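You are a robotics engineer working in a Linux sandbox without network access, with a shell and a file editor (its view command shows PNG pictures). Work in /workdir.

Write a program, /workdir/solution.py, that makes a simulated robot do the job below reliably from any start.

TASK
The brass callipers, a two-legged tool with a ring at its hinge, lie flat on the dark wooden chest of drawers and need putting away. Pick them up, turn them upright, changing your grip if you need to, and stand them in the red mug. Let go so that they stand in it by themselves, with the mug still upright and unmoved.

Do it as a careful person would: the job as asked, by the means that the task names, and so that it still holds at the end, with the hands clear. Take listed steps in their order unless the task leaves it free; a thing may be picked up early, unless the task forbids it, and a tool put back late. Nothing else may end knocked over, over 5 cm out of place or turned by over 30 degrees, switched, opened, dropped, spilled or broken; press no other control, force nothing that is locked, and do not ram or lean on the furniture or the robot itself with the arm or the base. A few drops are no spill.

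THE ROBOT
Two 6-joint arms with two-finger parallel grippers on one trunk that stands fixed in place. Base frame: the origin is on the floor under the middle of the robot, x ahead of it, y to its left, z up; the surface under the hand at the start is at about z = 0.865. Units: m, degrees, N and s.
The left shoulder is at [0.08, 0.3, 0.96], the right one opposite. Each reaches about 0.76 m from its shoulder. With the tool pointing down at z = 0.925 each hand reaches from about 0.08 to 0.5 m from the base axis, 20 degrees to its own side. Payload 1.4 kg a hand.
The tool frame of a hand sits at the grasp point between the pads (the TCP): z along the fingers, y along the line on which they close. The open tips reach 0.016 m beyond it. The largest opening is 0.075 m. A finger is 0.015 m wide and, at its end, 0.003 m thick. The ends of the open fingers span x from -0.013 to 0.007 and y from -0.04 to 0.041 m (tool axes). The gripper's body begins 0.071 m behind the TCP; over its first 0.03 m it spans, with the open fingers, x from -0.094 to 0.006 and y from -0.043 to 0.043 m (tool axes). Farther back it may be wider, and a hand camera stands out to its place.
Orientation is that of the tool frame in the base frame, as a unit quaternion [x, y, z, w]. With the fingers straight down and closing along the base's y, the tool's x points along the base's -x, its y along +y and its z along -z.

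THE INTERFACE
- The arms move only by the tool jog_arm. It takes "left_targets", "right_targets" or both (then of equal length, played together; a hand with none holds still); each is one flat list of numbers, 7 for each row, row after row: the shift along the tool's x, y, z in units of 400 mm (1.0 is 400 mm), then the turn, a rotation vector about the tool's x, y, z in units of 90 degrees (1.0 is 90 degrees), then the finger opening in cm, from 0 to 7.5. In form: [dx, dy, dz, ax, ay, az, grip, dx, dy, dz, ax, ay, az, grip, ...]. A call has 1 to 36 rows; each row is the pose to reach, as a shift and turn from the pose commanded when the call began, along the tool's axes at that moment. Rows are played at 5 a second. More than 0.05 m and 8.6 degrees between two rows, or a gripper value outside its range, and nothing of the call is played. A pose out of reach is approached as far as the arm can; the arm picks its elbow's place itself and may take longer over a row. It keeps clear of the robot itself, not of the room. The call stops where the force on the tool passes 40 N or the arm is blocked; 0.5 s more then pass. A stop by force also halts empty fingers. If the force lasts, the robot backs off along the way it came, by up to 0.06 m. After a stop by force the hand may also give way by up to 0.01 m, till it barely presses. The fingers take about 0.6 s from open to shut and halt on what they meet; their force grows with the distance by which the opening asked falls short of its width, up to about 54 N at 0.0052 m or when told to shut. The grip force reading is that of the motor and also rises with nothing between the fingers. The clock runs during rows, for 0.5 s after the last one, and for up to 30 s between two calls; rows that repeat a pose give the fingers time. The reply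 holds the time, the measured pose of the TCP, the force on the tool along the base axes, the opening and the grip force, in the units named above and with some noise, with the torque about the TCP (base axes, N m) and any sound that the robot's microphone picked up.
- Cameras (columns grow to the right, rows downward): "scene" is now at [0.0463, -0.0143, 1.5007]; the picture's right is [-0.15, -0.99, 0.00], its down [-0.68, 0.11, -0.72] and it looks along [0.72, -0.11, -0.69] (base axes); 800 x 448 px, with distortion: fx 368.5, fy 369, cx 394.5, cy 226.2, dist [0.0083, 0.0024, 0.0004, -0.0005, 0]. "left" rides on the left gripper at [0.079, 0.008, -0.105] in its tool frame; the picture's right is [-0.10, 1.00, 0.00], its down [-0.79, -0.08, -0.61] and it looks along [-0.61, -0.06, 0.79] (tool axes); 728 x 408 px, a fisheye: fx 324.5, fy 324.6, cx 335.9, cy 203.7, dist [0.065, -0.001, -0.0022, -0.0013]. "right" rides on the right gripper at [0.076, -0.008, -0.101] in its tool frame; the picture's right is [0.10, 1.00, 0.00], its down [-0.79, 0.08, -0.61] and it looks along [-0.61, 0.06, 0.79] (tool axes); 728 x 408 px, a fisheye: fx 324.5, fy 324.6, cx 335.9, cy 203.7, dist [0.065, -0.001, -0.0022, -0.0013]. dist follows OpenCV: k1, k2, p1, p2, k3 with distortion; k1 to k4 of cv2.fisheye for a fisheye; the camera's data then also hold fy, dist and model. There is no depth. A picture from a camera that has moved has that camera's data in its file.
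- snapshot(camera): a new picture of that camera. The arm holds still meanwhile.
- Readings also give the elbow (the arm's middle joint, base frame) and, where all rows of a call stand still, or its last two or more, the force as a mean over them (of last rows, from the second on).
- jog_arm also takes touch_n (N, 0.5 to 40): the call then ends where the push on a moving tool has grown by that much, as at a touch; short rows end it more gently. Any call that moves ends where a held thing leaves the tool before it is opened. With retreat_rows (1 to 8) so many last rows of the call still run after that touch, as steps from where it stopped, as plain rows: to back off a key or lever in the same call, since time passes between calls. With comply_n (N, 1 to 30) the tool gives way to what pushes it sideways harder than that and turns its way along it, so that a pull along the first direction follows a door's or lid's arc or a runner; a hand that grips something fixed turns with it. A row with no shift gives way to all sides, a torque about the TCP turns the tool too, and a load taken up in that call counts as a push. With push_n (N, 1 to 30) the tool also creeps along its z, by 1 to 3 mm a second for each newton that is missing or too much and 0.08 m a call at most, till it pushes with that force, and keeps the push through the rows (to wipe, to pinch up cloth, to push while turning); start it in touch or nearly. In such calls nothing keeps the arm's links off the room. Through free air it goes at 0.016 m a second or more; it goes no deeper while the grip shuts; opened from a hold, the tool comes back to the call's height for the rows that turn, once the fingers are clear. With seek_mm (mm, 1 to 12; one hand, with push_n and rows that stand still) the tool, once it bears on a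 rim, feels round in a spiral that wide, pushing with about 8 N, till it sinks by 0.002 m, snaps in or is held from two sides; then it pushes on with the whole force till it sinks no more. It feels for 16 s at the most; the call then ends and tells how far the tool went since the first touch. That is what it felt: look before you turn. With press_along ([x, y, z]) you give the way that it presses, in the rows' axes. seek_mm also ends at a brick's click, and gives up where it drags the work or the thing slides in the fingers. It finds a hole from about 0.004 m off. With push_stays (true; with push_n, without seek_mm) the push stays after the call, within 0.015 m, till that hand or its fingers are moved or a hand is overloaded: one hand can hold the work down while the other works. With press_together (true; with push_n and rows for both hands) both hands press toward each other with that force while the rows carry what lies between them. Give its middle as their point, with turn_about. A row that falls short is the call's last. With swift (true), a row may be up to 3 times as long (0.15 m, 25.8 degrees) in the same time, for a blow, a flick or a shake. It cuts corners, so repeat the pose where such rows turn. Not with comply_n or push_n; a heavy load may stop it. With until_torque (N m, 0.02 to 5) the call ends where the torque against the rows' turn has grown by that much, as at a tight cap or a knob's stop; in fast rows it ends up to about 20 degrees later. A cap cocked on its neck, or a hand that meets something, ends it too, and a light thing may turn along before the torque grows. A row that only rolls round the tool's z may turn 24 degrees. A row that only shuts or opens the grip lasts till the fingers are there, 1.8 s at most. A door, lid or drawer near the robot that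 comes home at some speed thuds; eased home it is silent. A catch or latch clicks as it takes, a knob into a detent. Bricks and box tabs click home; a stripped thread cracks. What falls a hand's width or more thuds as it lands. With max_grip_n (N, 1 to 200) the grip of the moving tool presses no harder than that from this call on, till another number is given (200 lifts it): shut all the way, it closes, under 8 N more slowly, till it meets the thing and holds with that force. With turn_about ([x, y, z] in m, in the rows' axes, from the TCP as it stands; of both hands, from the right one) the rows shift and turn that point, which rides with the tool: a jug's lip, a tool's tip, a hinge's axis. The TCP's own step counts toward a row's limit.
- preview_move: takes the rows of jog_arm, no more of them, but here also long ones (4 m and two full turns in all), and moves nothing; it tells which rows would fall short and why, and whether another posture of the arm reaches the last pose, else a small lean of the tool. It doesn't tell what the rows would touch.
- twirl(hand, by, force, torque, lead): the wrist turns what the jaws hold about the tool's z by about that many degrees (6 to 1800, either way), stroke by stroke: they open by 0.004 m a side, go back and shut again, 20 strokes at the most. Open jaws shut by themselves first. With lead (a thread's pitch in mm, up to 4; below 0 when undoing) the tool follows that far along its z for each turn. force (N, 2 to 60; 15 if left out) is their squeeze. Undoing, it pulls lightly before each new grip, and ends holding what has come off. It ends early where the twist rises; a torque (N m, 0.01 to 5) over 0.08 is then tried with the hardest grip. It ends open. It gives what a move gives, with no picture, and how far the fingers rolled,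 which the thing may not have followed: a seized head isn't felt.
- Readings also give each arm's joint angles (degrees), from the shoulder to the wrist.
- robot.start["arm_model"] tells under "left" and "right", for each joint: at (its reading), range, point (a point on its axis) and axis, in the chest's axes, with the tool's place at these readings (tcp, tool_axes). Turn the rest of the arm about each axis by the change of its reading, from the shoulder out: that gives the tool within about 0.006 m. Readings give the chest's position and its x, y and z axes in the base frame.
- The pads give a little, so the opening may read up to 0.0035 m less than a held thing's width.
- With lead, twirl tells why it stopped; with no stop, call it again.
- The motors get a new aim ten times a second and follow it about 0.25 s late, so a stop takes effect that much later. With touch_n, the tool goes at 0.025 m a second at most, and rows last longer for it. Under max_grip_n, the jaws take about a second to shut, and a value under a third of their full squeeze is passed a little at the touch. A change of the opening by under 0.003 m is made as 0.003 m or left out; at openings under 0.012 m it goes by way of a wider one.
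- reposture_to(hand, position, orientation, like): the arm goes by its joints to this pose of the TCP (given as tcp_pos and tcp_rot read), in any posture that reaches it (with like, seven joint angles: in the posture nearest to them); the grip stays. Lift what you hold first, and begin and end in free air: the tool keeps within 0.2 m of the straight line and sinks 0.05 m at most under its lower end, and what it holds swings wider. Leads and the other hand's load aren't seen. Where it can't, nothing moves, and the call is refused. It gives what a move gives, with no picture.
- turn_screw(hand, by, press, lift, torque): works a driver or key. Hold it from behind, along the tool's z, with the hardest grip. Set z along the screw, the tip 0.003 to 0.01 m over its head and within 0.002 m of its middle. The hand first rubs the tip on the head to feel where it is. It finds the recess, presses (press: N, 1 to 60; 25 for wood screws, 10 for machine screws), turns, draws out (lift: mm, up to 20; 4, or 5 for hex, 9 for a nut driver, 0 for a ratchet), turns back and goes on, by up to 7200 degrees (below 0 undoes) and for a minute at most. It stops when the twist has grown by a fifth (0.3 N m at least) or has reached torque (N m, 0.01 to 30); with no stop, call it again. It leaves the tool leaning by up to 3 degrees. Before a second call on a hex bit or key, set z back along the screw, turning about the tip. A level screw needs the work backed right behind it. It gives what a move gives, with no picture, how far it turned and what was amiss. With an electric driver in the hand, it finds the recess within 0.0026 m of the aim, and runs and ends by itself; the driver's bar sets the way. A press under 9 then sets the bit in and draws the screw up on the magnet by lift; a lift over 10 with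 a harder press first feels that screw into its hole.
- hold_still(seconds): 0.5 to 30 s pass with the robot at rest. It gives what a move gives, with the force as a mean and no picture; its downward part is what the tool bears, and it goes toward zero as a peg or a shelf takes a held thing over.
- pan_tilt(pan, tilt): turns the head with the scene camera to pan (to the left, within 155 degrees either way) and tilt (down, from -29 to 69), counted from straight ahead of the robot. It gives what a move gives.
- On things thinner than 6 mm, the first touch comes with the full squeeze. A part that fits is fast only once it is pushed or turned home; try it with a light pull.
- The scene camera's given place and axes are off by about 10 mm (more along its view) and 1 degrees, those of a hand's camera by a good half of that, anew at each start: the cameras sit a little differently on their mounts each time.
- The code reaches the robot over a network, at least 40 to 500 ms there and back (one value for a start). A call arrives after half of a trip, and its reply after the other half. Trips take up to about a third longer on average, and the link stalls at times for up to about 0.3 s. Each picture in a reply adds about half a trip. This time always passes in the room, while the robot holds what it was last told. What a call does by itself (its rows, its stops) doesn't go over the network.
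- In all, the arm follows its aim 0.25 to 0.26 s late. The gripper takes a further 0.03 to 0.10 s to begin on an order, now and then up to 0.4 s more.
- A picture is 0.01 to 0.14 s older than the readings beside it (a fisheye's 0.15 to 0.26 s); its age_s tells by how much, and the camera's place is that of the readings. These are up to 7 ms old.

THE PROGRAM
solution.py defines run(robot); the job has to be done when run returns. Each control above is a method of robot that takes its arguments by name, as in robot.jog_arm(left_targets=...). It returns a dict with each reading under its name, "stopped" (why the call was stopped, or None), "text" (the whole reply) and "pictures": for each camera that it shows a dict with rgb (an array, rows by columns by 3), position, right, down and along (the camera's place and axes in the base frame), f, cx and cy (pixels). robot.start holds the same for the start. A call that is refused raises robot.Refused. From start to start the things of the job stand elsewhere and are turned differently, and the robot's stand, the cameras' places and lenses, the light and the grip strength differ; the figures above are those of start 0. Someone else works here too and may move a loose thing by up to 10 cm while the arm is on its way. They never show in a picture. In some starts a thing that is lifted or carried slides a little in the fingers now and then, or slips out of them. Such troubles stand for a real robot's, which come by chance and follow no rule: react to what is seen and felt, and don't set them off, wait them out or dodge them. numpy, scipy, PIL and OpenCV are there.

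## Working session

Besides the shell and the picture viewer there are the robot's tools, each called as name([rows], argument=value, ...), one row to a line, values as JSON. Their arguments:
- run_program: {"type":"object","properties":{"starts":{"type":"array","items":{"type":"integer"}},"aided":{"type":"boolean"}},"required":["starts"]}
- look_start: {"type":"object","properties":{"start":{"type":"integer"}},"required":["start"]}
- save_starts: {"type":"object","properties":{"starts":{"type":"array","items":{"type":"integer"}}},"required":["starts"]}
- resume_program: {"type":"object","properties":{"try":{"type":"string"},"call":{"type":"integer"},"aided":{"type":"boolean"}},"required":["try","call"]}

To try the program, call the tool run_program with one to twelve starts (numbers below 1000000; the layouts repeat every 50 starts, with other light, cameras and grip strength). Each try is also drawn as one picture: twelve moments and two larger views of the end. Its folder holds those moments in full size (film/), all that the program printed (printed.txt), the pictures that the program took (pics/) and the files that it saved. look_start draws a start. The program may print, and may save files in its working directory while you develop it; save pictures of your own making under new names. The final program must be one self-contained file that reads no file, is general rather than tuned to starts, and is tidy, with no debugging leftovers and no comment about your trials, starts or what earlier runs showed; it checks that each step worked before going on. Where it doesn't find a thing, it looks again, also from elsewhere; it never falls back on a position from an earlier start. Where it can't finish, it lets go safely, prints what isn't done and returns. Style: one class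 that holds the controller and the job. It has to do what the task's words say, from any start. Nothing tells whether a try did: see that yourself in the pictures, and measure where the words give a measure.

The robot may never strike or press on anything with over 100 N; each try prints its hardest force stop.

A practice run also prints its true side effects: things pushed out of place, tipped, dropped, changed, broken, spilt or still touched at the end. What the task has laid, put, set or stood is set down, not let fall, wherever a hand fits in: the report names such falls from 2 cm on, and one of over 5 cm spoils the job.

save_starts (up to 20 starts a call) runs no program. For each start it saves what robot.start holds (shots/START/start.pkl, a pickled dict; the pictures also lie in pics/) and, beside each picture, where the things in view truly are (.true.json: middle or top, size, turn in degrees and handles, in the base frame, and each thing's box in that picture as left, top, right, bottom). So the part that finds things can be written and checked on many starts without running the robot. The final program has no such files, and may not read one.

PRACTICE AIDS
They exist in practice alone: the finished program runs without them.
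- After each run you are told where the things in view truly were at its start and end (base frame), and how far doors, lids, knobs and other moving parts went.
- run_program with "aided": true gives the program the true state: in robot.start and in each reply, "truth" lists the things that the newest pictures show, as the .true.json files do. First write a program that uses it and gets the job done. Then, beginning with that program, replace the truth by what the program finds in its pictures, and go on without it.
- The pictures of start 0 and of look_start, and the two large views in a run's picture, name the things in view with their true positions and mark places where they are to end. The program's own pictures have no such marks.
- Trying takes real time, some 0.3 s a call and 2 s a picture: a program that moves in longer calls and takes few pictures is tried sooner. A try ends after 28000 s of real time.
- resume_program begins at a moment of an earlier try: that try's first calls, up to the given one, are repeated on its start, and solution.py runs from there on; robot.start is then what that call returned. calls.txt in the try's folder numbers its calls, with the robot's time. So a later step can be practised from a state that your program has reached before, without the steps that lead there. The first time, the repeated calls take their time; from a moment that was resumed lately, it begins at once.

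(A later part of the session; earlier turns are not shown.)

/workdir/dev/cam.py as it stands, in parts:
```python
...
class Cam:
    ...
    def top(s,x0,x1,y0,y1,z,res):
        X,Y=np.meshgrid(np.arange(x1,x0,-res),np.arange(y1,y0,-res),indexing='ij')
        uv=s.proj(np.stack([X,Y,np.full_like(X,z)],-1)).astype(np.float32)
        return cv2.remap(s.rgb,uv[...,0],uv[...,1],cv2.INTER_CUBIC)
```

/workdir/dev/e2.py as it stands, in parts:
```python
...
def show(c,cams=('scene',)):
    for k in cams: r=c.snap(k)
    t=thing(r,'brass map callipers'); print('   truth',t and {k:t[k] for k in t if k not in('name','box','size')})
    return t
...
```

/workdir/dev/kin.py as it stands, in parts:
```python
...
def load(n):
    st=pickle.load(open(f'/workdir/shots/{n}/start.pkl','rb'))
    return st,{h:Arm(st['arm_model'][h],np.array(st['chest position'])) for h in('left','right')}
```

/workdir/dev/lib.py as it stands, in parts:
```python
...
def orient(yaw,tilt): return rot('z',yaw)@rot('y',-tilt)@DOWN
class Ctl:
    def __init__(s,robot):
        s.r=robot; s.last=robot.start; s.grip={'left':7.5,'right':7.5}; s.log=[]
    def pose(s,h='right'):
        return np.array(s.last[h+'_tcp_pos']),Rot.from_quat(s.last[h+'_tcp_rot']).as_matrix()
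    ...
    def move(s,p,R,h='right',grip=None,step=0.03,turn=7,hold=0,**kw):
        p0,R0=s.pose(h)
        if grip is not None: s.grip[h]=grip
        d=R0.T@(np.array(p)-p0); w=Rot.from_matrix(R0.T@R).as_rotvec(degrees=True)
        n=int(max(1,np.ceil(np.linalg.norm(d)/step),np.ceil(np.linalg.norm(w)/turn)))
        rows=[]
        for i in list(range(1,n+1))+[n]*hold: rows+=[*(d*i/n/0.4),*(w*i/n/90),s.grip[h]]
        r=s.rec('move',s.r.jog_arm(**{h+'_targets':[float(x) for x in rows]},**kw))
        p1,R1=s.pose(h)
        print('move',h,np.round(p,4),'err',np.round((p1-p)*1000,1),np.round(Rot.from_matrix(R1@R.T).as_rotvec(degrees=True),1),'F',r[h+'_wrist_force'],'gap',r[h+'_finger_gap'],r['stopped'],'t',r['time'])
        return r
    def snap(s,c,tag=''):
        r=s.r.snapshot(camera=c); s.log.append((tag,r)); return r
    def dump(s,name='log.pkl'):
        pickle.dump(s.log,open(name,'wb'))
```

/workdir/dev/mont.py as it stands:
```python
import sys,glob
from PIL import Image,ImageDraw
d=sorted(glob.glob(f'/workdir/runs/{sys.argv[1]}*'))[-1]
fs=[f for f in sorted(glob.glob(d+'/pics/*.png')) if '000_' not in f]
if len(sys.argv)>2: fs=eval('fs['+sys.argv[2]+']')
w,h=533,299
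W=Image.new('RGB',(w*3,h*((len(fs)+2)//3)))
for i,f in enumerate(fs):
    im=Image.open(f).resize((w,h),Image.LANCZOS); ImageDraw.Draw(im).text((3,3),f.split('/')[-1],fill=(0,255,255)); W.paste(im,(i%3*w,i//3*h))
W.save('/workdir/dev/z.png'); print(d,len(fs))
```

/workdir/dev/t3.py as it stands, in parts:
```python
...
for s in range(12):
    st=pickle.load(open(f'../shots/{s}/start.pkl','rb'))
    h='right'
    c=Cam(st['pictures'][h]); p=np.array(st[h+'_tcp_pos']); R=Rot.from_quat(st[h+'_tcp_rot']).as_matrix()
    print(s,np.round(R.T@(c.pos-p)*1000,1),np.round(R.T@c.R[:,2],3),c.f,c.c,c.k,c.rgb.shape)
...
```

View /workdir/dev/z.png

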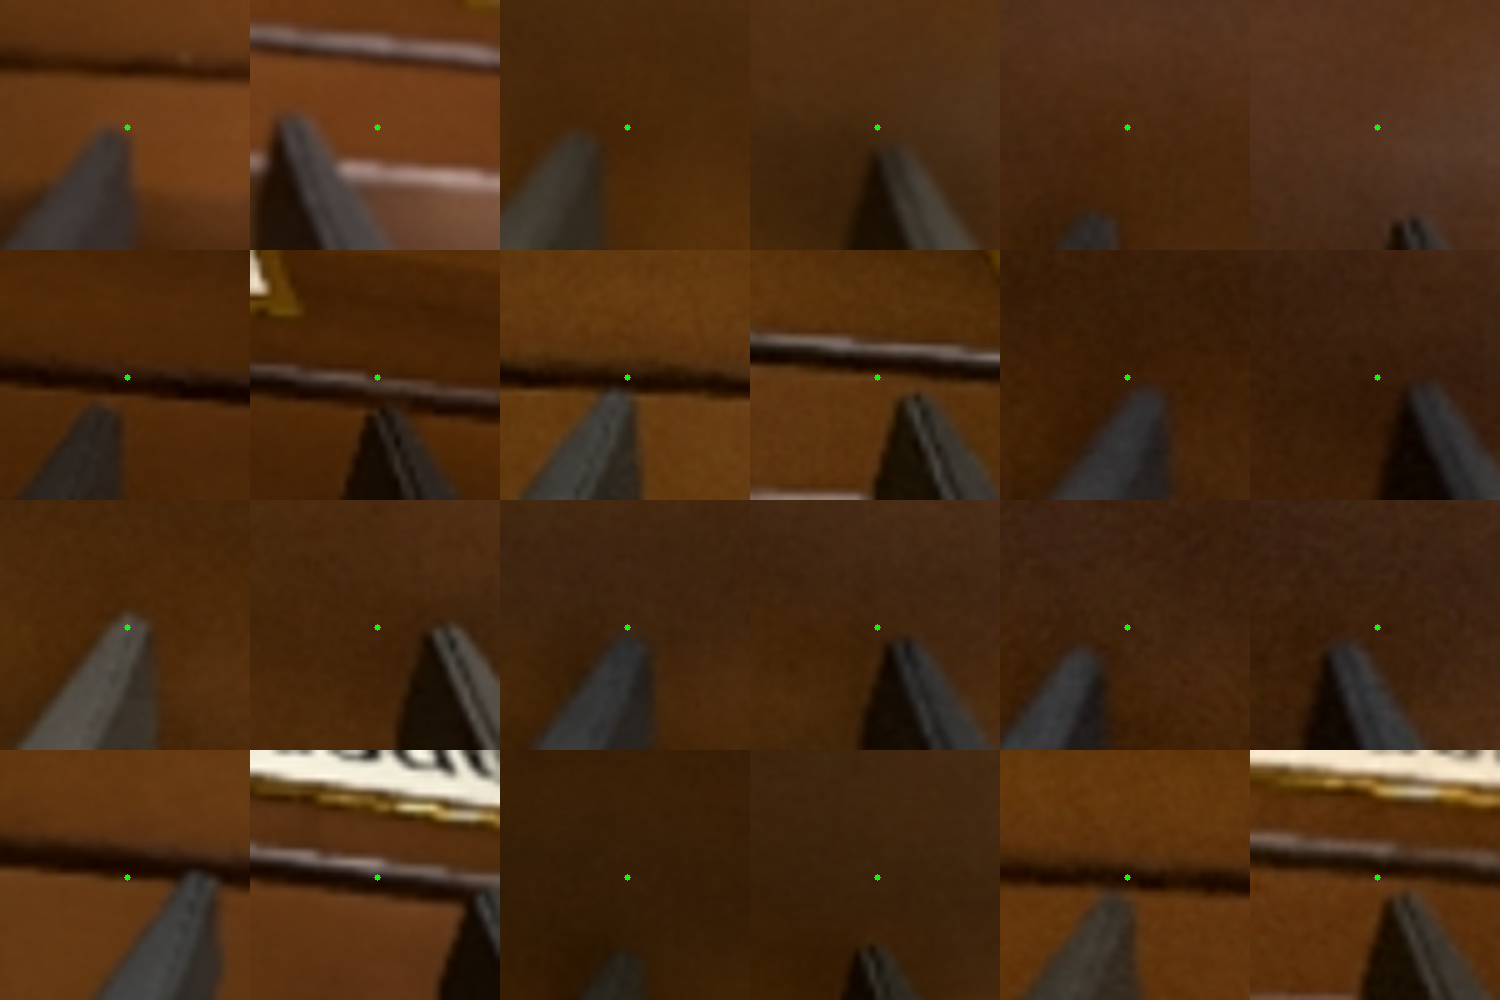

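```bash
cd /workdir/dev; cat > t4.py <<'E'
from cam import *
import pickle,json
from PIL import Image
rows=[]
for s in range(30):
    st=pickle.load(open(f'../shots/{s}/start.pkl','rb'))
    t={x['name']:x for x in json.load(open(f'../shots/{s}/pics/000_scene.true.json'))['things']}
    cx,cy,_=t['brass map callipers']['centre']
    c=Cam(st['pictures']['scene'])
    im=c.top(cx-0.3,cx+0.32,cy-0.25,cy+0.35,0.865,0.002)
    f=im.astype(np.float32); R,G,B=f[...,0],f[...,1],f[...,2]
    hsv=cv2.cvtColor(im,cv2.COLOR_RGB2HSV_FULL).astype(float); H=hsv[...,0]*360/256
    m=(H>8)&(H<38)&(hsv[...,1]>100)&(hsv[...,2]<190)
    w=np.median(f[m],0); k=(w[1]-w[2])/(w[0]-w[2])
    print(s,w,round(k,2))
    y=np.minimum((G-B)-k*(R-B),R-G)
    if s<10: rows.append(np.vstack([im,np.repeat(np.clip(y*5+40,0,255).astype(np.uint8)[...,None],3,2)]))
Image.fromarray(np.vstack([np.hstack(rows[:5]),np.hstack(rows[5:10])])).save('z.png')
E
python3 t4.py | paste - - -
```

```text
0 [77. 40. 17.] 0.38	1 [66. 39.  9.] 0.53	2 [90. 49. 21.] 0.41
3 [75. 40. 12.] 0.44	4 [73. 41. 11.] 0.48	5 [68. 36. 11.] 0.44
6 [74. 42. 12.] 0.48	7 [67. 37. 12.] 0.45	8 [66. 38. 14.] 0.46
9 [64. 35. 11.] 0.45	10 [70. 38.  9.] 0.48	11 [84. 49. 16.] 0.49
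12 [57. 28.  4.] 0.45	13 [67. 35. 10.] 0.44	14 [68. 36. 11.] 0.44
15 [78. 44. 16.] 0.45	16 [83. 47. 14.] 0.48	17 [98. 56. 21.] 0.45
18 [72. 39. 12.] 0.45	19 [84. 45. 19.] 0.4	20 [75. 41. 17.] 0.41
21 [72. 43. 21.] 0.43	22 [85. 51. 18.] 0.49	23 [78. 44. 16.] 0.45
24 [55. 33. 12.] 0.49	25 [62. 31.  8.] 0.43	26 [74. 40. 15.] 0.42
27 [82. 47. 20.] 0.44	28 [83. 47. 19.] 0.44	29 [81. 46. 17.] 0.45Traceback (most recent call last):
  File "/workdir/dev/t4.py", line 18, in <module>
    Image.fromarray(np.vstack([np.hstack(rows[:5]),np.hstack(rows[5:10])])).save('z.png')
                               ~~~~~~~~~^^^^^^^^^^
    return _nx.concatenate(arrs, 1, dtype=dtype, casting=casting)
           ~~~~~~~~~~~~~~~^^^^^^^^^^^^^^^^^^^^^^^^^^^^^^^^^^^^^^^
ValueError: all the input array dimensions except for the concatenation axis must match exactly, but along dimension 0, the array at index 0 has size 620 and the array at index 1 has size 622
```

View /workdir/dev/z.png

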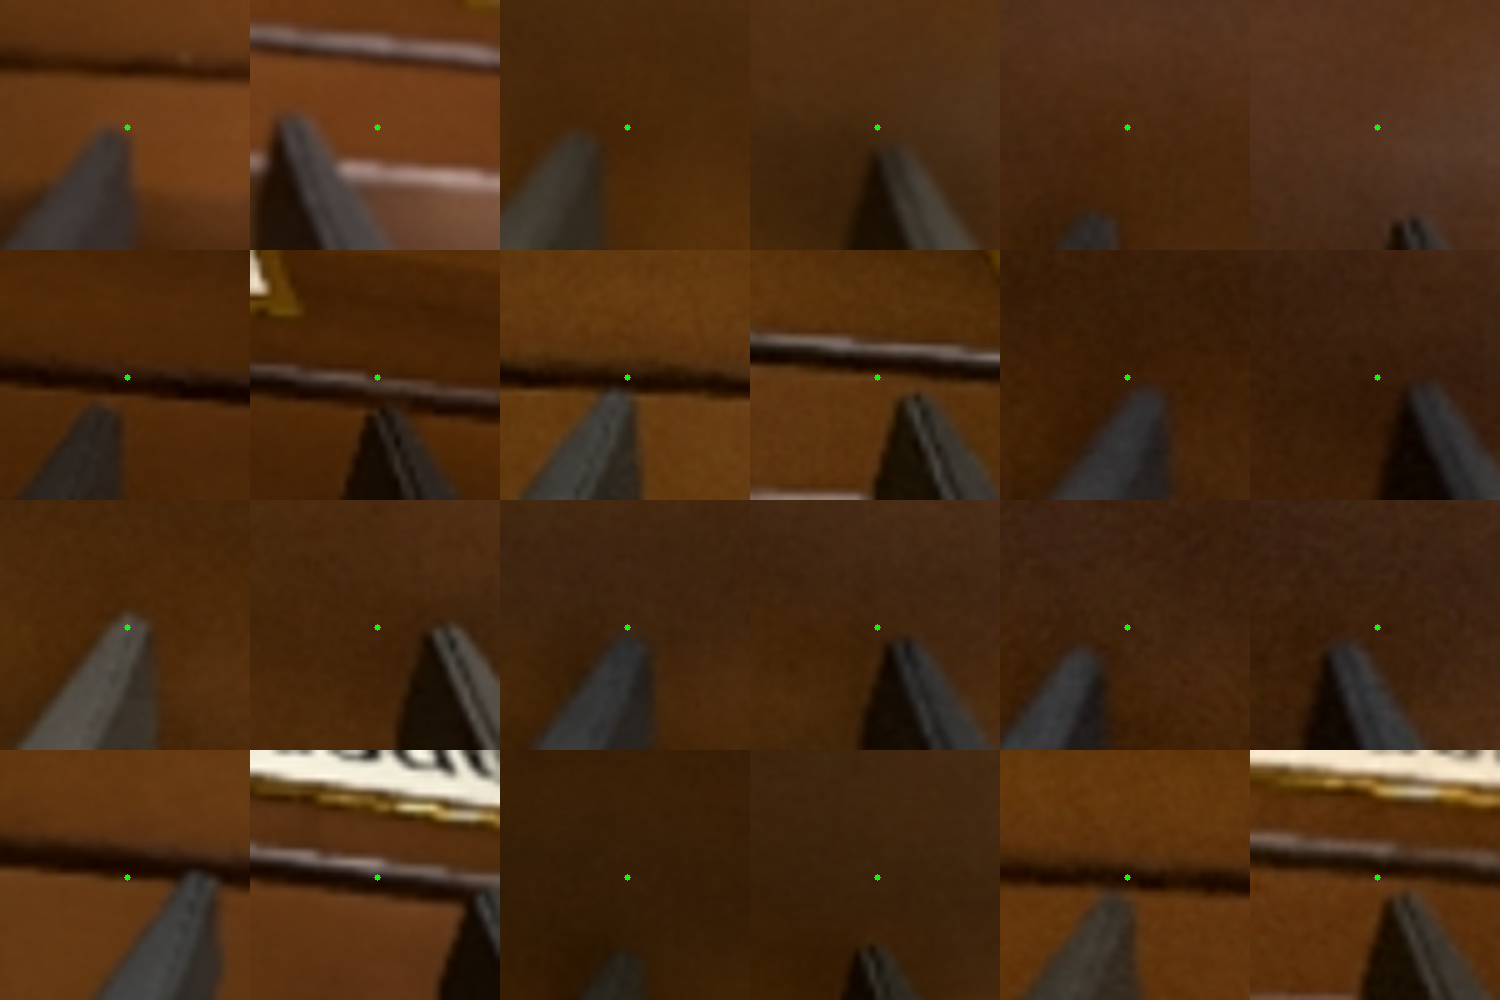

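```bash
cd /workdir/dev; sed -i 's/cy+0.35,0.865,0.002)/cy+0.35,0.865,0.002)[:310,:300]/' t4.py; python3 t4.py >/dev/null
```

```text
(no output)
```

View /workdir/dev/z.png

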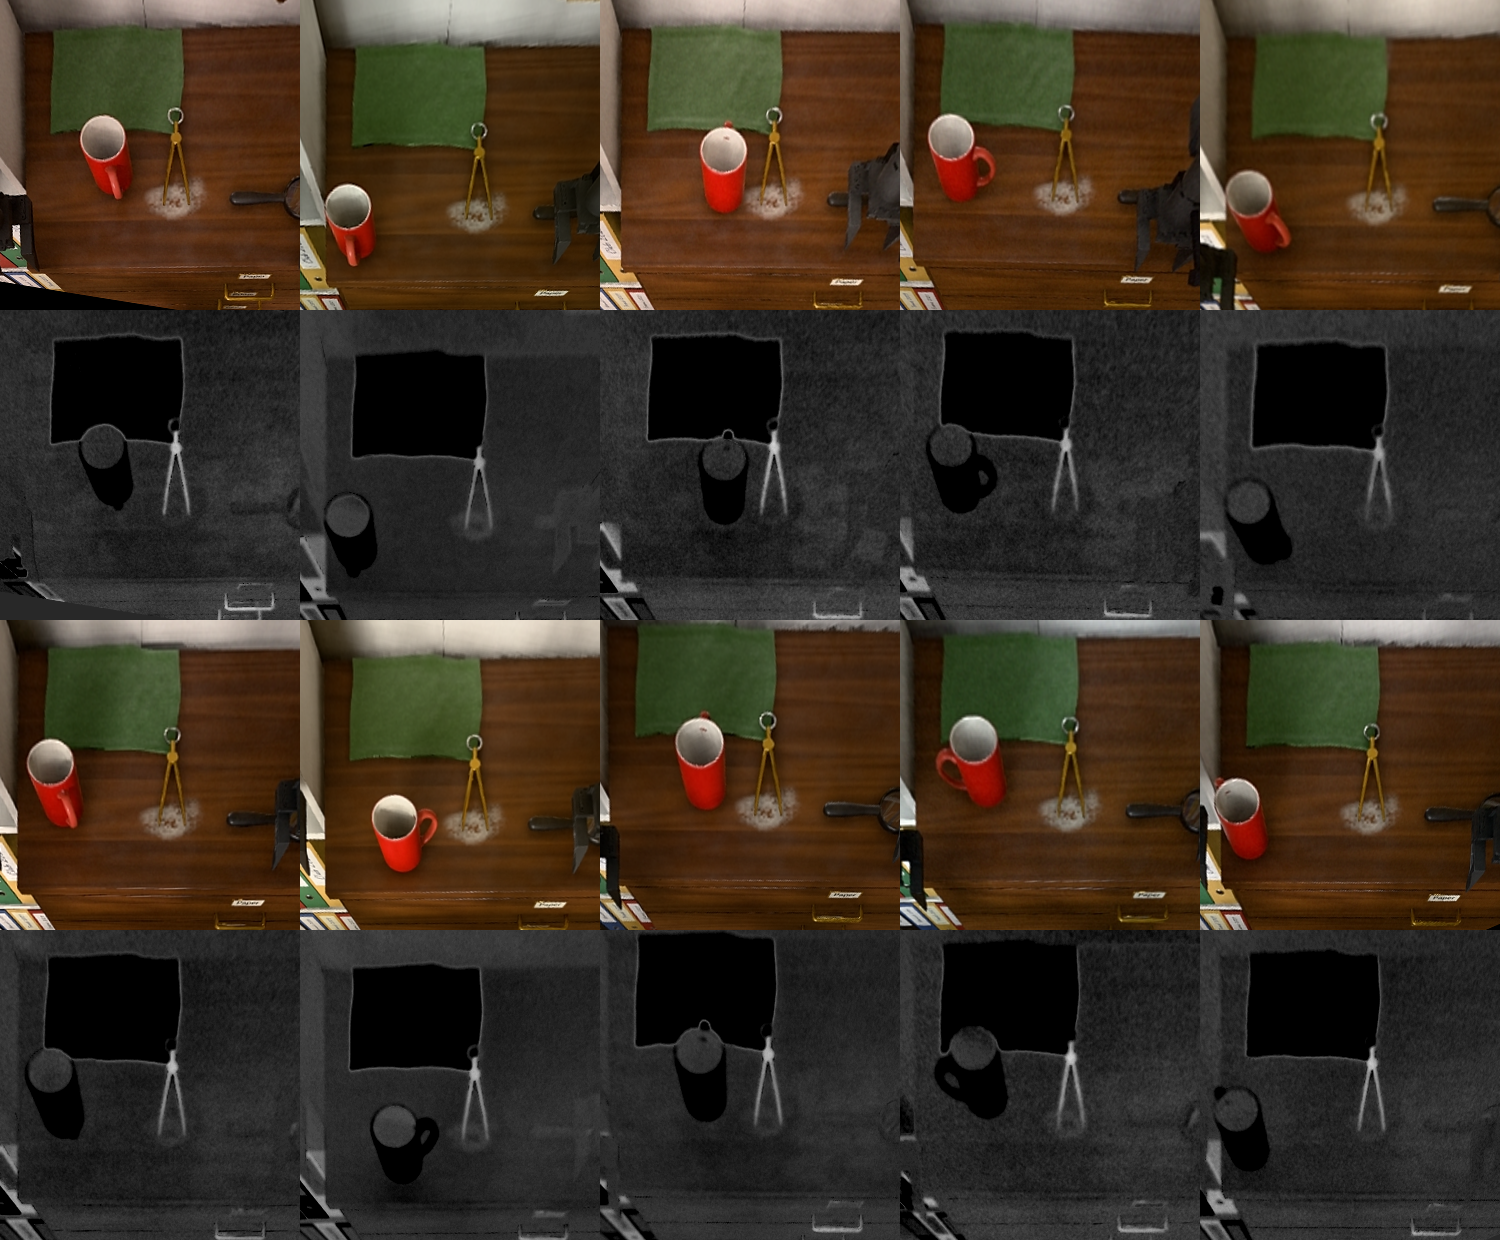

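```bash
cd /workdir; python3 - <<'E'
s=open('dev/lib.py').read()
s=s.replace("s.log=[]\n","s.log=[]; s.aim={h:s.pose(h) for h in('left','right')}\n",1)
s=s.replace("        p0,R0=s.pose(h)\n","        p0,R0=s.aim[h]; s.aim[h]=(np.array(p,float),R)\n",1)
s=s.replace("    def snap(","""    def settle(s,p,R,h='right',n=2):
        for i in range(n):
            p1,R1=s.pose(h); a,A=s.aim[h]
            if np.linalg.norm(p1-p)<0.002: break
            s.move(a+p-p1,R@R1.T@A,h)
    def snap(""")
s=s.replace("r=s.r.snapshot(camera=c); s.log.append((tag,r))","r=s.r.snapshot(camera=c); r['state']={k:v for k,v in s.last.items() if k!='pictures'}; s.log.append((tag,r))")
open('dev/lib.py','w').write(s)
E
cat > dev/e2.py <<'E'
def thing(r,name):
    for t in r.get('truth',[]):
        if t['name']==name: return t
def show(c,cams=('scene',)):
    for k in cams: r=c.snap(k)
    t=thing(r,'brass map callipers'); print('   truth',t and {k:t[k] for k in t if k not in('name','box','size')})
    return t
def run(robot):
    c=Ctl(robot)
    t=thing(robot.start,'brass map callipers'); cc=np.array(t['centre']); mug=np.array(thing(robot.start,'red mug')['top'])
    p,R=c.pose()
    c.move(p+[0,0,0.08],R)
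    R=orient(0,35); g=np.array([cc[0]-0.095+0.055,cc[1],0.865])
    tcp=g-R[:,2]*0.016
    c.move(tcp+[-0.05,0,0.06],R,grip=5.5)
    show(c,('right',))
    c.move(tcp+[0,0,0.02],R); c.settle(tcp+[0,0,0.02],R)
    show(c,('right',))
    a,A=c.aim['right']; c.move([a[0],a[1],tcp[2]-0.012],A,step=0.008)
    show(c,('right',))
    a,A=c.aim['right']
    r=c.move(a,A,grip=0,hold=3); print(r['right_grip_force'])
    show(c,('right',))
    c.move(tcp+[-0.02,0,0.045],R,step=0.01)
    show(c,('right','scene'))
    R2=orient(50,35)
    g2=np.array([cc[0]-0.18,-0.21,0.865]); tcp2=g2-R2[:,2]*0.016
    c.move(tcp2+[0,0,0.045],R2,step=0.02)
    show(c,('right','scene'))
    c.move(tcp2+[0,0,-0.008],R2,step=0.008)
    a,A=c.aim['right']
    c.move(a,A,grip=5.5,hold=3)
    c.move(tcp2+[0,0,0.06],R2)
    t=show(c,('right',))
    yaw=t['yaw']+90; ax=np.array([np.cos(np.radians(yaw)),np.sin(np.radians(yaw)),0])
    h=np.array(t['centre'])+0.034*ax; h[2]=0.865
    R=orient(yaw,0); tcp=h-R[:,2]*0.016
    c.move(tcp+[0,0,0.045]-0.07*ax,R,grip=4); show(c,('right',))
    c.move(tcp+[0,0,0.022],R); c.settle(tcp+[0,0,0.022],R)
    show(c,('right',))
    a,A=c.aim['right']; c.move([a[0],a[1],tcp[2]-0.012],A,step=0.008)
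    show(c,('right',))
    a,A=c.aim['right']
    r=c.move(a,A,grip=0,hold=3); print(r['right_grip_force'])
    show(c,('right',))
    c.move(tcp+[-0.01,0,0.045],R,step=0.01)
    show(c,('right',))
    c.move([cc[0]-0.06,cc[1]-0.03,1.04],orient(30,85))
    show(c,('right','scene'))
    az=np.degrees(np.arctan2(mug[1]+0.3,mug[0]-0.06))
    R=orient(az,90); T=np.array([mug[0],mug[1],0.96+0.135+0.02])
    c.move(T+[-0.05,-0.08,0],R)
    p,Rl=c.pose('left'); c.move([0.25,0.3,0.98],Rl,'left')
    c.move([0.28,0.27,1.06],orient(-30,25),'left')
    c.move(T,R); c.settle(T,R)
    show(c,('right','left','scene'))
    c.dump()
E
cat dev/lib.py dev/e2.py > solution.py
```

```text
(no output)
```

run_program(starts=[4], aided=true)

```text
start 4: the program ran to its end; ended at 48 s after 45 calls; force stops 0; side effects: none; picture: runs/006_start4/film.png
truly, at the start (base frame, m): brass map callipers middle [0.623, -0.02, 0.872], turned -90.0 degrees; red mug top [0.487, 0.204, 0.872], turned -129.0 degrees; magnifying glass middle [0.54, -0.22, 0.874], turned -90.0 degrees; wax tin middle [0.53, -0.42, 0.876], turned -90.0 degrees; mug middle [0.476, 0.19, 0.912], turned -129.0 degrees; plan chest paper drawer middle [0.578, -0.19, 0.754], slid to 0.0 (shut 0.0, open 0.344); duster middle [0.53, -0.55, 0.88]; polishing pad middle [0.68, -0.42, 0.88]; plan chest prints drawer middle [0.578, -0.19, 0.632], slid to 0.0 (shut 0.0, open 0.344); book middle [0.652, 0.403, 0.9], turned -90.0 degrees; book middle [0.656, 0.432, 0.901], turned -90.0 degrees; book middle [0.662, 0.493, 0.911], turned -90.0 degrees; book middle [0.68, 0.463, 0.918], turned -90.0 degrees; wax drawer middle [0.776, -0.3, 1.071], slid to -0.0 (shut 0.0, open 0.104); book middle [0.657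, 0.547, 0.893], turned -90.0 degrees; plan chest railways drawer middle [0.578, -0.19, 0.51], slid to 0.0 (shut 0.0, open 0.344)
truly, at the end (base frame, m): brass map callipers middle [0.59, -0.019, 0.87], turned -96.0 degrees; red mug top [0.491, 0.207, 0.872], turned -116.0 degrees; mug middle [0.483, 0.191, 0.912], turned -116.0 degrees; book middle [0.659, 0.405, 1.27], turned -90.0 degrees; book middle [0.652, 0.403, 0.9], turned -90.0 degrees; book middle [0.656, 0.432, 0.901], turned -90.0 degrees; book middle [0.677, 0.431, 1.272], turned -90.0 degrees; book middle [0.662, 0.463, 1.258], turned -90.0 degrees; book middle [0.68, 0.463, 0.918], turned -90.0 degrees; book middle [0.658, 0.493, 1.258], turned -90.0 degrees; book middle [0.662, 0.493, 0.911], turned -90.0 degrees; pressing felt middle [0.781, 0.098, 0.868], its own corners [[0.678, 0.232, 0.868], [0.674, -0.025, 0.867], [0.876, -0.032, 0.868], [0.881, 0.224, 0.868]], 100% lying open; book middle [0.671, 0.522, 1.264], turned -90.0 degrees; book middle [0.685, 0.519, 0.914], turned -90.0 degrees; book middle [0.657, 0.547, 0.893], turned -90.0 degrees; book middle [0.674, 0.553, 1.274], turned -90.0 degrees
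truly, parts that move: plan chest paper drawer slides from 0 (shut) to 344 (open) mm: 0 at the start, 0 to 0 on the way, 0 at the end; plan chest prints drawer slides from 0 (shut) to 344 (open) mm: 0 at the start, 0 to 0 on the way, 0 at the end; wax drawer slides from 0 (shut) to 104 (open) mm: -0 at the start, -0 to -0 on the way, -0 at the end; plan chest railways drawer slides from 0 (shut) to 344 (open) mm: 0 at the start, 0 to 0 on the way, 0 at the end; thread drawer slides from 0 (shut) to 104 (open) mm: 0 at the start, 0 to 0 on the way, 0 at the end; cord drawer slides from 0 (shut) to 104 (open) mm: -0 at the start, -0 to -0 on the way, -0 at the end; corners drawer slides from 0 (shut) to 104 (open) mm: -0 at the start, -0 to -0 on the way, -0 at the end; screws drawer slides from 0 (shut) to 104 (open) mm: 0 at the start, 0 to 0 on the way, 0 at the end
[0.8, -0.9, -3.6] gap 0.0547 None t 22.0
   truth {'centre': [0.59, -0.019, 0.87], 'yaw': -96.0, 'tilt': 89, 'foot_top_z': [0.864, 0.876]}
move right [ 0.5542 -0.0152  0.926 ] err [ 12.2 -38.7   8.9] [  2.6 -27.9   8. ] F [2.2, 1.4, 2.5] gap 0.0399 None t 23.5
   truth {'centre': [0.59, -0.019, 0.87], 'yaw': -96.0, 'tilt': 89, 'foot_top_z': [0.864, 0.876]}
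move right [ 0.6238 -0.0226  0.903 ] err [-57.8 -31.8  29.5] [  2.4 -27.5   8. ] F [-6.0, -1.6, 0.0] gap 0.0399 None t 24.7
move right [0.6816 0.0093 0.8735] err [-115.6  -63.7   59.1] [  4.8 -55.   15.9] F [-3.9, -2.5, -0.2] gap 0.0399 None t 25.6
move right [0.7394 0.0411 0.8439] err [-173.3  -95.5   88.7] [  7.2 -82.5  23.9] F [-4.7, -1.8, -0.8] gap 0.0399 None t 26.5
   truth {'centre': [0.59, -0.019, 0.87], 'yaw': -96.0, 'tilt': 89, 'foot_top_z': [0.864, 0.876]}
move right [0.7394 0.0411 0.869 ] err [-195.2 -105.    58.3] [  6.9 -81.3  24.1] F [6.8, 3.4, 1.9] gap 0.0399 None t 28.3
   truth {'centre': [0.59, -0.019, 0.87], 'yaw': -96.0, 'tilt': 89, 'foot_top_z': [0.864, 0.876]}
move right [0.7394 0.0411 0.869 ] err [-195.3 -105.1   58.1] [  7.  -81.3  24.2] F [6.6, 2.8, 1.8] gap 0.0 None t 30.2
45.5
   truth {'centre': [0.59, -0.019, 0.87], 'yaw': -96.0, 'tilt': 89, 'foot_top_z': [0.864, 0.876]}
move right [ 0.6138 -0.0226  0.926 ] err [-102.2 -129.   -60.7] [  9.5 -87.5  23.3] F [-2.1, 5.1, 15.7] gap 0.0 None t 34.3
   truth {'centre': [0.59, -0.019, 0.87], 'yaw': -96.0, 'tilt': 89, 'foot_top_z': [0.864, 0.876]}
move right [ 0.563 -0.05   1.04 ] err [ -51.4 -101.8 -174.8] [-1.1 -3.  -9. ] F [-2.0, 4.3, 17.7] gap 0.0 None t 35.5
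   truth {'centre': [0.59, -0.019, 0.87], 'yaw': -96.0, 'tilt': 89, 'foot_top_z': [0.864, 0.876]}
move right [0.437 0.124 1.115] err [ -27.8  -95.9 -229.1] [ -5.6   1.3 -10. ] F [-1.2, -2.1, -2.2] gap 0.0 None t 38.4
move left [0.25 0.3  0.98] err [-1.1  1.1 -2.6] [-0.1  0.7  0.1] F [0.2, -1.2, -3.1] gap 0.0749 None t 39.8
move left [0.28 0.27 1.06] err [-1.1  1.3 -3.7] [0.5 1.2 0.4] F [1.2, -0.7, -1.6] gap 0.0749 None t 41.7
move right [0.487 0.204 1.115] err [ -13.3 -105.1 -225.4] [ -4.6   0.5 -10.1] F [-4.0, -5.2, 3.3] gap 0.0 None t 43.2
move right [0.5003 0.3091 1.3404] err [  13.4  -94.2 -235.5] [ -4.7   0.6 -10.8] F [-7.0, -7.4, -2.1] gap 0.0 None t 45.7
move right [0.4736 0.2982 1.3505] err [  13.3  -82.7 -251.5] [ -6.1   1.5 -10.2] F [6.2, 6.5, 1.1] gap 0.0 None t 46.8
   truth {'centre': [0.59, -0.019, 0.87], 'yaw': -96.0, 'tilt': 89, 'foot_top_z': [0.864, 0.876]}
```

```bash
cd /workdir; cat runs/006_start4/printed.txt | cut -c1-170 | head -32; python3 dev/mont.py 006
```

```text
move right [ 0.3979 -0.2997  0.9656] err [-0.6 -0.2 -5.7] [-0.   0.9 -0. ] F [-3.5, -0.7, -2.3] gap 0.0749 None t 1.2
move right [ 0.5238 -0.02    0.9381] err [-1.2 -2.6  2.9] [0.  0.2 0.3] F [-9.6, -7.9, -2.1] gap 0.0551 None t 4.1
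   truth {'centre': [0.623, -0.02, 0.872], 'yaw': -90.0, 'tilt': 88, 'foot_top_z': [0.863, 0.88]}
move right [ 0.5738 -0.02    0.8981] err [-0.3  0.9  5.4] [ 0.4 -0.5 -0.4] F [-0.4, 0.2, 0.2] gap 0.0551 None t 5.8
move right [ 0.5741 -0.0209  0.8927] err [0.6 1.9 7.7] [ 0.5 -0.9 -0.3] F [-3.8, -1.4, 0.0] gap 0.0551 None t 6.7
move right [ 0.5733 -0.0219  0.8904] err [0.9 1.4 6. ] [ 0.3 -0.5 -0. ] F [-11.5, -6.3, -2.2] gap 0.0551 None t 7.6
   truth {'centre': [0.623, -0.02, 0.872], 'yaw': -90.0, 'tilt': 88, 'foot_top_z': [0.863, 0.88]}
move right [ 0.5733 -0.0219  0.8661] err [-0.8  0.6 17.9] [ 0.3 -0.5 -0.2] F [3.3, 3.2, 6.9] gap 0.0551 None t 9.4
   truth {'centre': [0.623, -0.02, 0.872], 'yaw': -90.0, 'tilt': 88, 'foot_top_z': [0.863, 0.88]}
move right [ 0.5733 -0.0219  0.8661] err [ 1.2  0.5 18. ] [ 0.  -1.3 -0.1] F [-3.1, -1.5, 3.2] gap 0.0475 None t 11.3
58.5
   truth {'centre': [0.626, -0.021, 0.872], 'yaw': -88.0, 'tilt': 88, 'foot_top_z': [0.863, 0.881]}
move right [ 0.5538 -0.02    0.9231] err [ -1.2  -3.3 -15.8] [-1.2  1.8  0.2] F [-0.3, -1.5, -2.5] gap 0.0471 None t 13.6
   truth {'centre': [0.604, -0.024, 0.892], 'yaw': -88.0, 'tilt': 90, 'foot_top_z': [0.886, 0.898]}
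move right [ 0.4371 -0.217   0.9231] err [ 81.2 138.9  -6.4] [ -0.5   0.6 -35.1] F [-1.8, 0.7, -0.3] gap 0.0 stopped in row 4 (right hand): the held thing left the tool; 
   truth {'centre': [0.591, -0.029, 0.87], 'yaw': -86.0, 'tilt': 89, 'foot_top_z': [0.864, 0.876]}
move right [ 0.4371 -0.217   0.8701] err [ 81.6 140.1  11. ] [  0.    0.  -35.2] F [1.5, 0.5, 7.9] gap 0.0 None t 18.4
move right [ 0.4371 -0.217   0.8701] err [ 81.4 144.1  13.5] [  0.7   0.1 -35. ] F [-1.1, 0.3, 0.9] gap 0.0547 None t 20.7
move right [ 0.4371 -0.217   0.9381] err [ 79.3 140.5 -16.6] [ -1.1   1.5 -34.9] F [0.8, -0.9, -3.6] gap 0.0547 None t 22.0
   truth {'centre': [0.59, -0.019, 0.87], 'yaw': -96.0, 'tilt': 89, 'foot_top_z': [0.864, 0.876]}
move right [ 0.5542 -0.0152  0.926 ] err [ 12.2 -38.7   8.9] [  2.6 -27.9   8. ] F [2.2, 1.4, 2.5] gap 0.0399 None t 23.5
   truth {'centre': [0.59, -0.019, 0.87], 'yaw': -96.0, 'tilt': 89, 'foot_top_z': [0.864, 0.876]}
move right [ 0.6238 -0.0226  0.903 ] err [-57.8 -31.8  29.5] [  2.4 -27.5   8. ] F [-6.0, -1.6, 0.0] gap 0.0399 None t 24.7
move right [0.6816 0.0093 0.8735] err [-115.6  -63.7   59.1] [  4.8 -55.   15.9] F [-3.9, -2.5, -0.2] gap 0.0399 None t 25.6
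move right [0.7394 0.0411 0.8439] err [-173.3  -95.5   88.7] [  7.2 -82.5  23.9] F [-4.7, -1.8, -0.8] gap 0.0399 None t 26.5
   truth {'centre': [0.59, -0.019, 0.87], 'yaw': -96.0, 'tilt': 89, 'foot_top_z': [0.864, 0.876]}
move right [0.7394 0.0411 0.869 ] err [-195.2 -105.    58.3] [  6.9 -81.3  24.1] F [6.8, 3.4, 1.9] gap 0.0399 None t 28.3
   truth {'centre': [0.59, -0.019, 0.87], 'yaw': -96.0, 'tilt': 89, 'foot_top_z': [0.864, 0.876]}
move right [0.7394 0.0411 0.869 ] err [-195.3 -105.1   58.1] [  7.  -81.3  24.2] F [6.6, 2.8, 1.8] gap 0.0 None t 30.2
45.5
   truth {'centre': [0.59, -0.019, 0.87], 'yaw': -96.0, 'tilt': 89, 'foot_top_z': [0.864, 0.876]}
move right [ 0.6138 -0.0226  0.926 ] err [-102.2 -129.   -60.7] [  9.5 -87.5  23.3] F [-2.1, 5.1, 15.7] gap 0.0 None t 34.3
/workdir/runs/006_start4 19
```

View /workdir/dev/z.png

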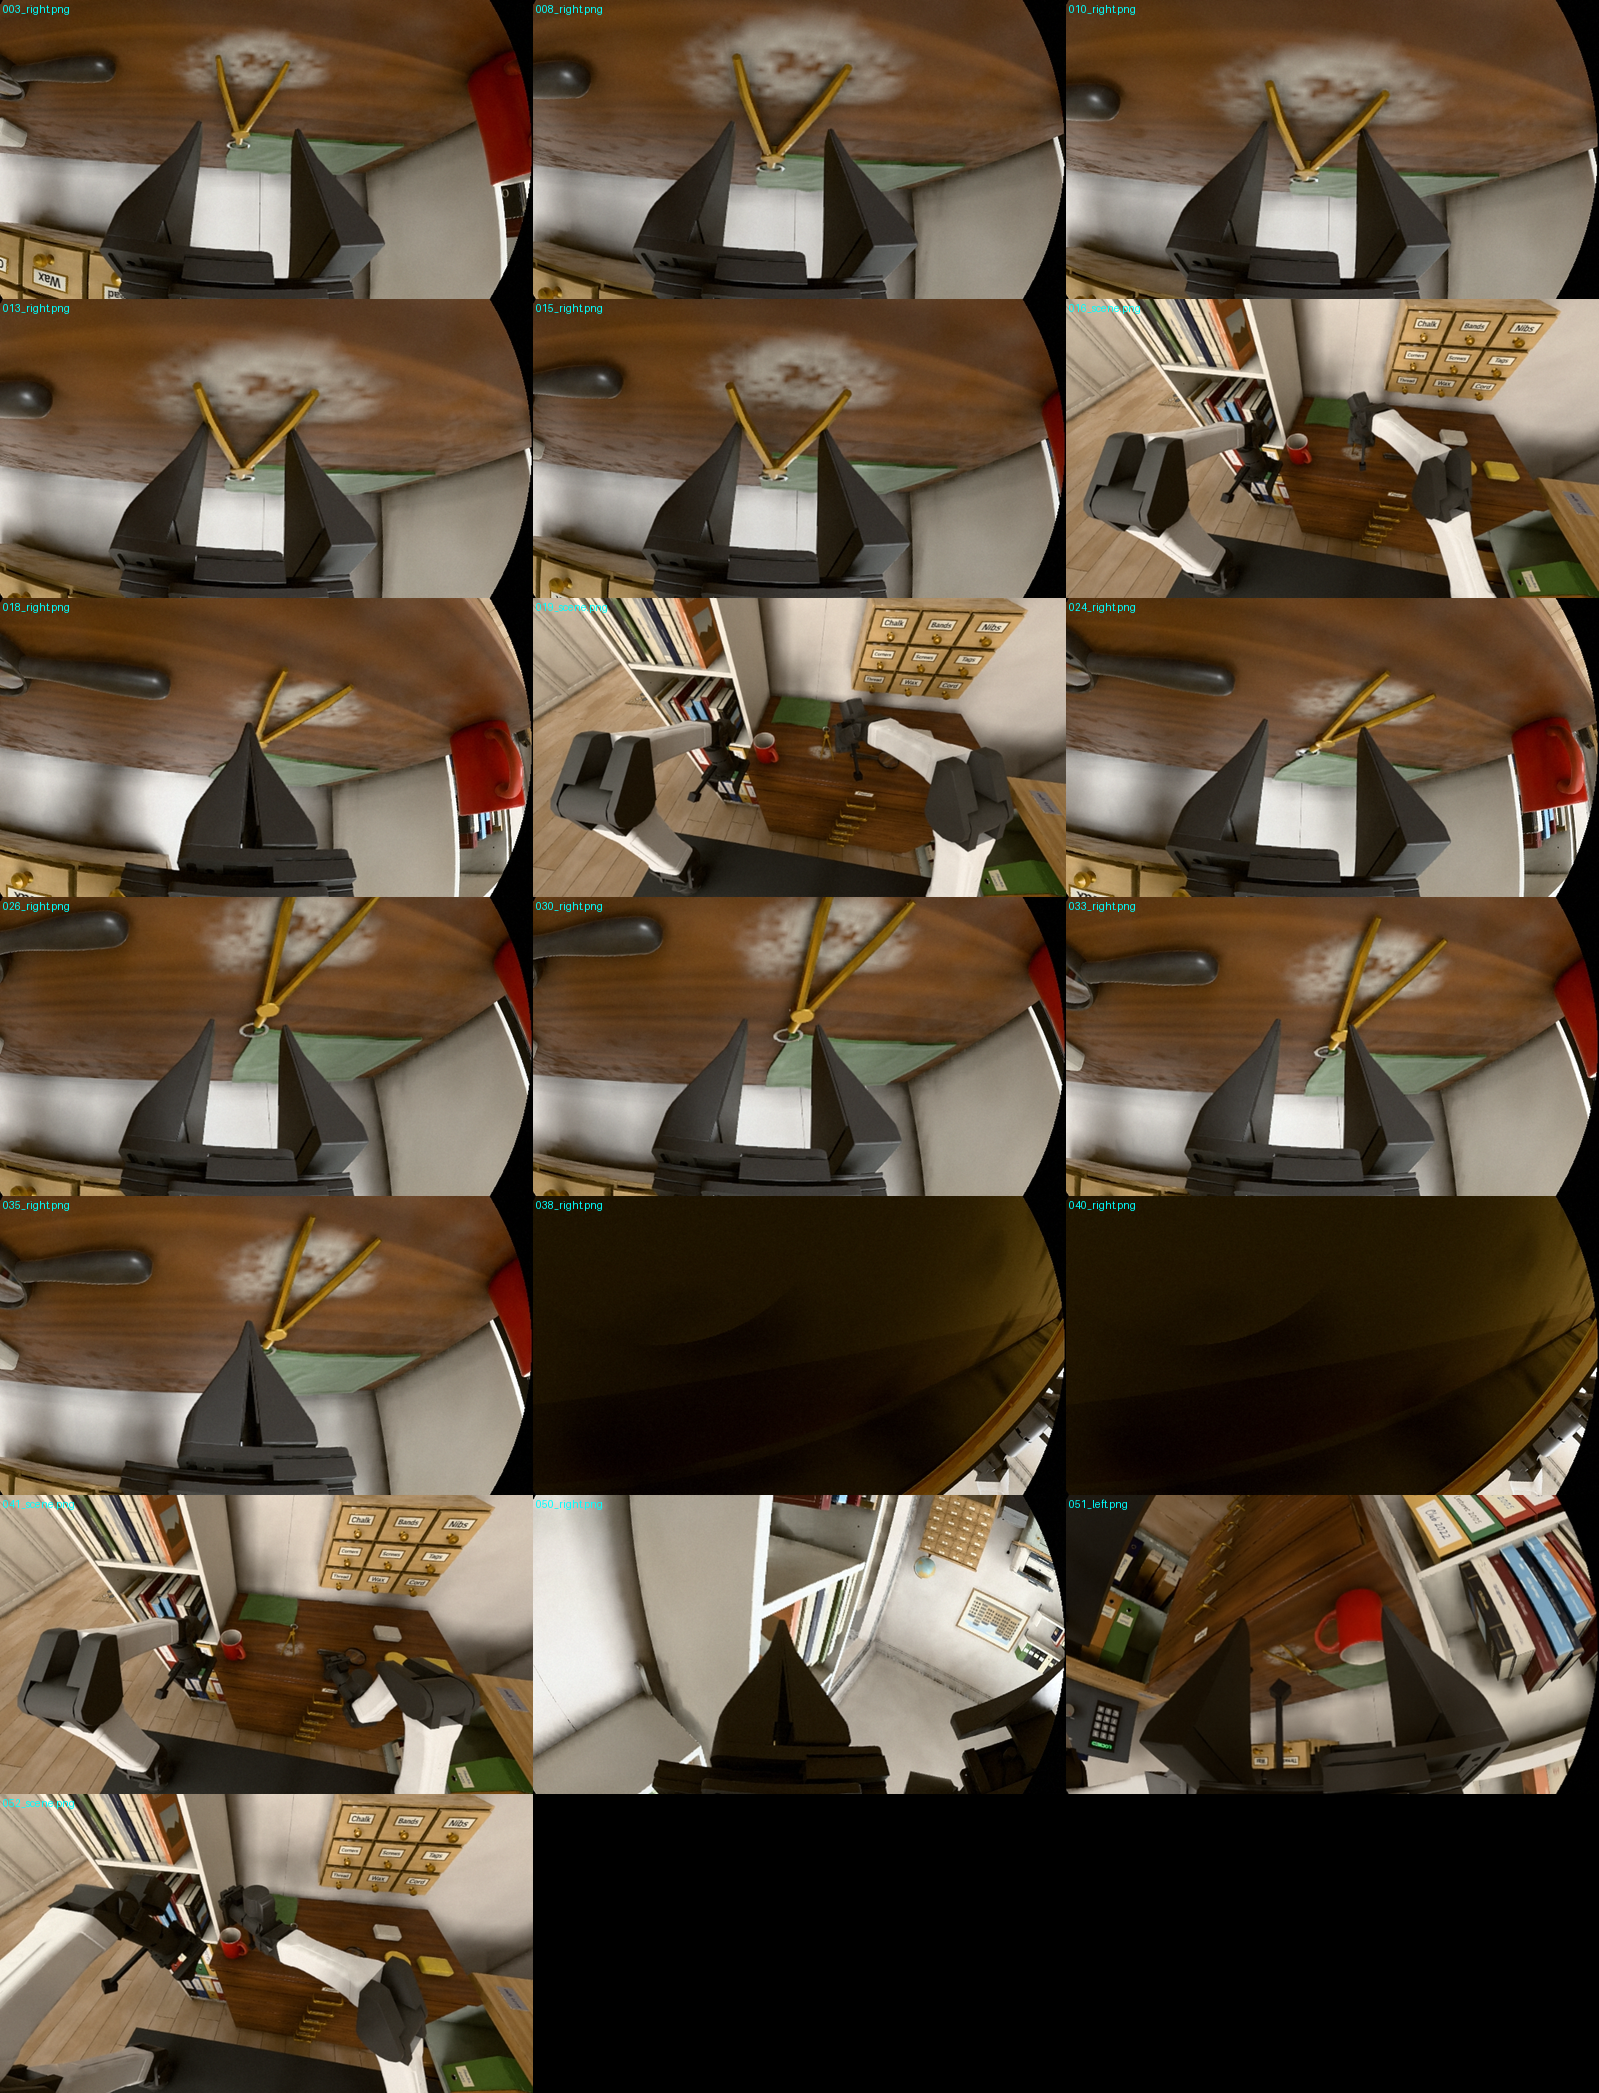

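```bash
cd /workdir; python3 -c "
from PIL import Image
W=Image.new('RGB',(1500,1200))
for i,n in enumerate(['010','013','015']):
    W.paste(Image.open(f'runs/006_start4/pics/{n}_right.png').crop((225,95,465,265)).resize((750,531),Image.LANCZOS),(i%2*750,i//2*540))
W.paste(Image.open(f'runs/006_start4/pics/026_right.png').crop((280,0,520,200)).resize((750,625),Image.LANCZOS),(750,540))
W.save('dev/z.png')
import pickle
log=pickle.load(open('runs/006_start4/log.pkl','rb'))
for t,r in log:
    if r['stopped']: print(r['text'])
"
```

```text
time: 15.8
left_tcp_pos: [0.3068, 0.2999, 0.8861]
left_tcp_rot: [0.006, 1.0, 0.004, 0.004]
left_wrist_force: [0.2, 0.0, -0.6]
left_moment: [-0.02, 0.01, -0.01]
left_finger_gap: 0.0749
left_grip_force: 0.0
left_joint angles: [0.4, 7.7, 0.0, 118.1, 53.8, 90.5, -0.3]
left_elbow: [0.1149, 0.3001, 1.222]
right_tcp_pos: [0.5183, -0.0781, 0.9167]
right_tcp_rot: [-0.124, 0.948, 0.037, 0.292]
right_wrist_force: [-1.8, 0.7, -0.3]
right_moment: [0.04, -0.09, -0.1]
right_finger_gap: 0.0
right_grip_force: 45.1
right_joint angles: [27.3, 32.9, 0.0, 80.3, 33.2, 97.1, 10.3]
right_elbow: [0.2049, -0.2251, 1.182]
right joints allow a turn about the tool's z of: [110.0, -130.0]
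chest position: [-0.0002, -0.0001, 0.96]
chest axes: [[1.0, 0.0, 0.0], [0.0, 1.0, 0.0], [0.0, 0.0, 1.0]]
head pan, tilt: [8.7, 51.5]
stopped in row 4 (right hand): the held thing left the tool; the commanded pose is now the measured one
```

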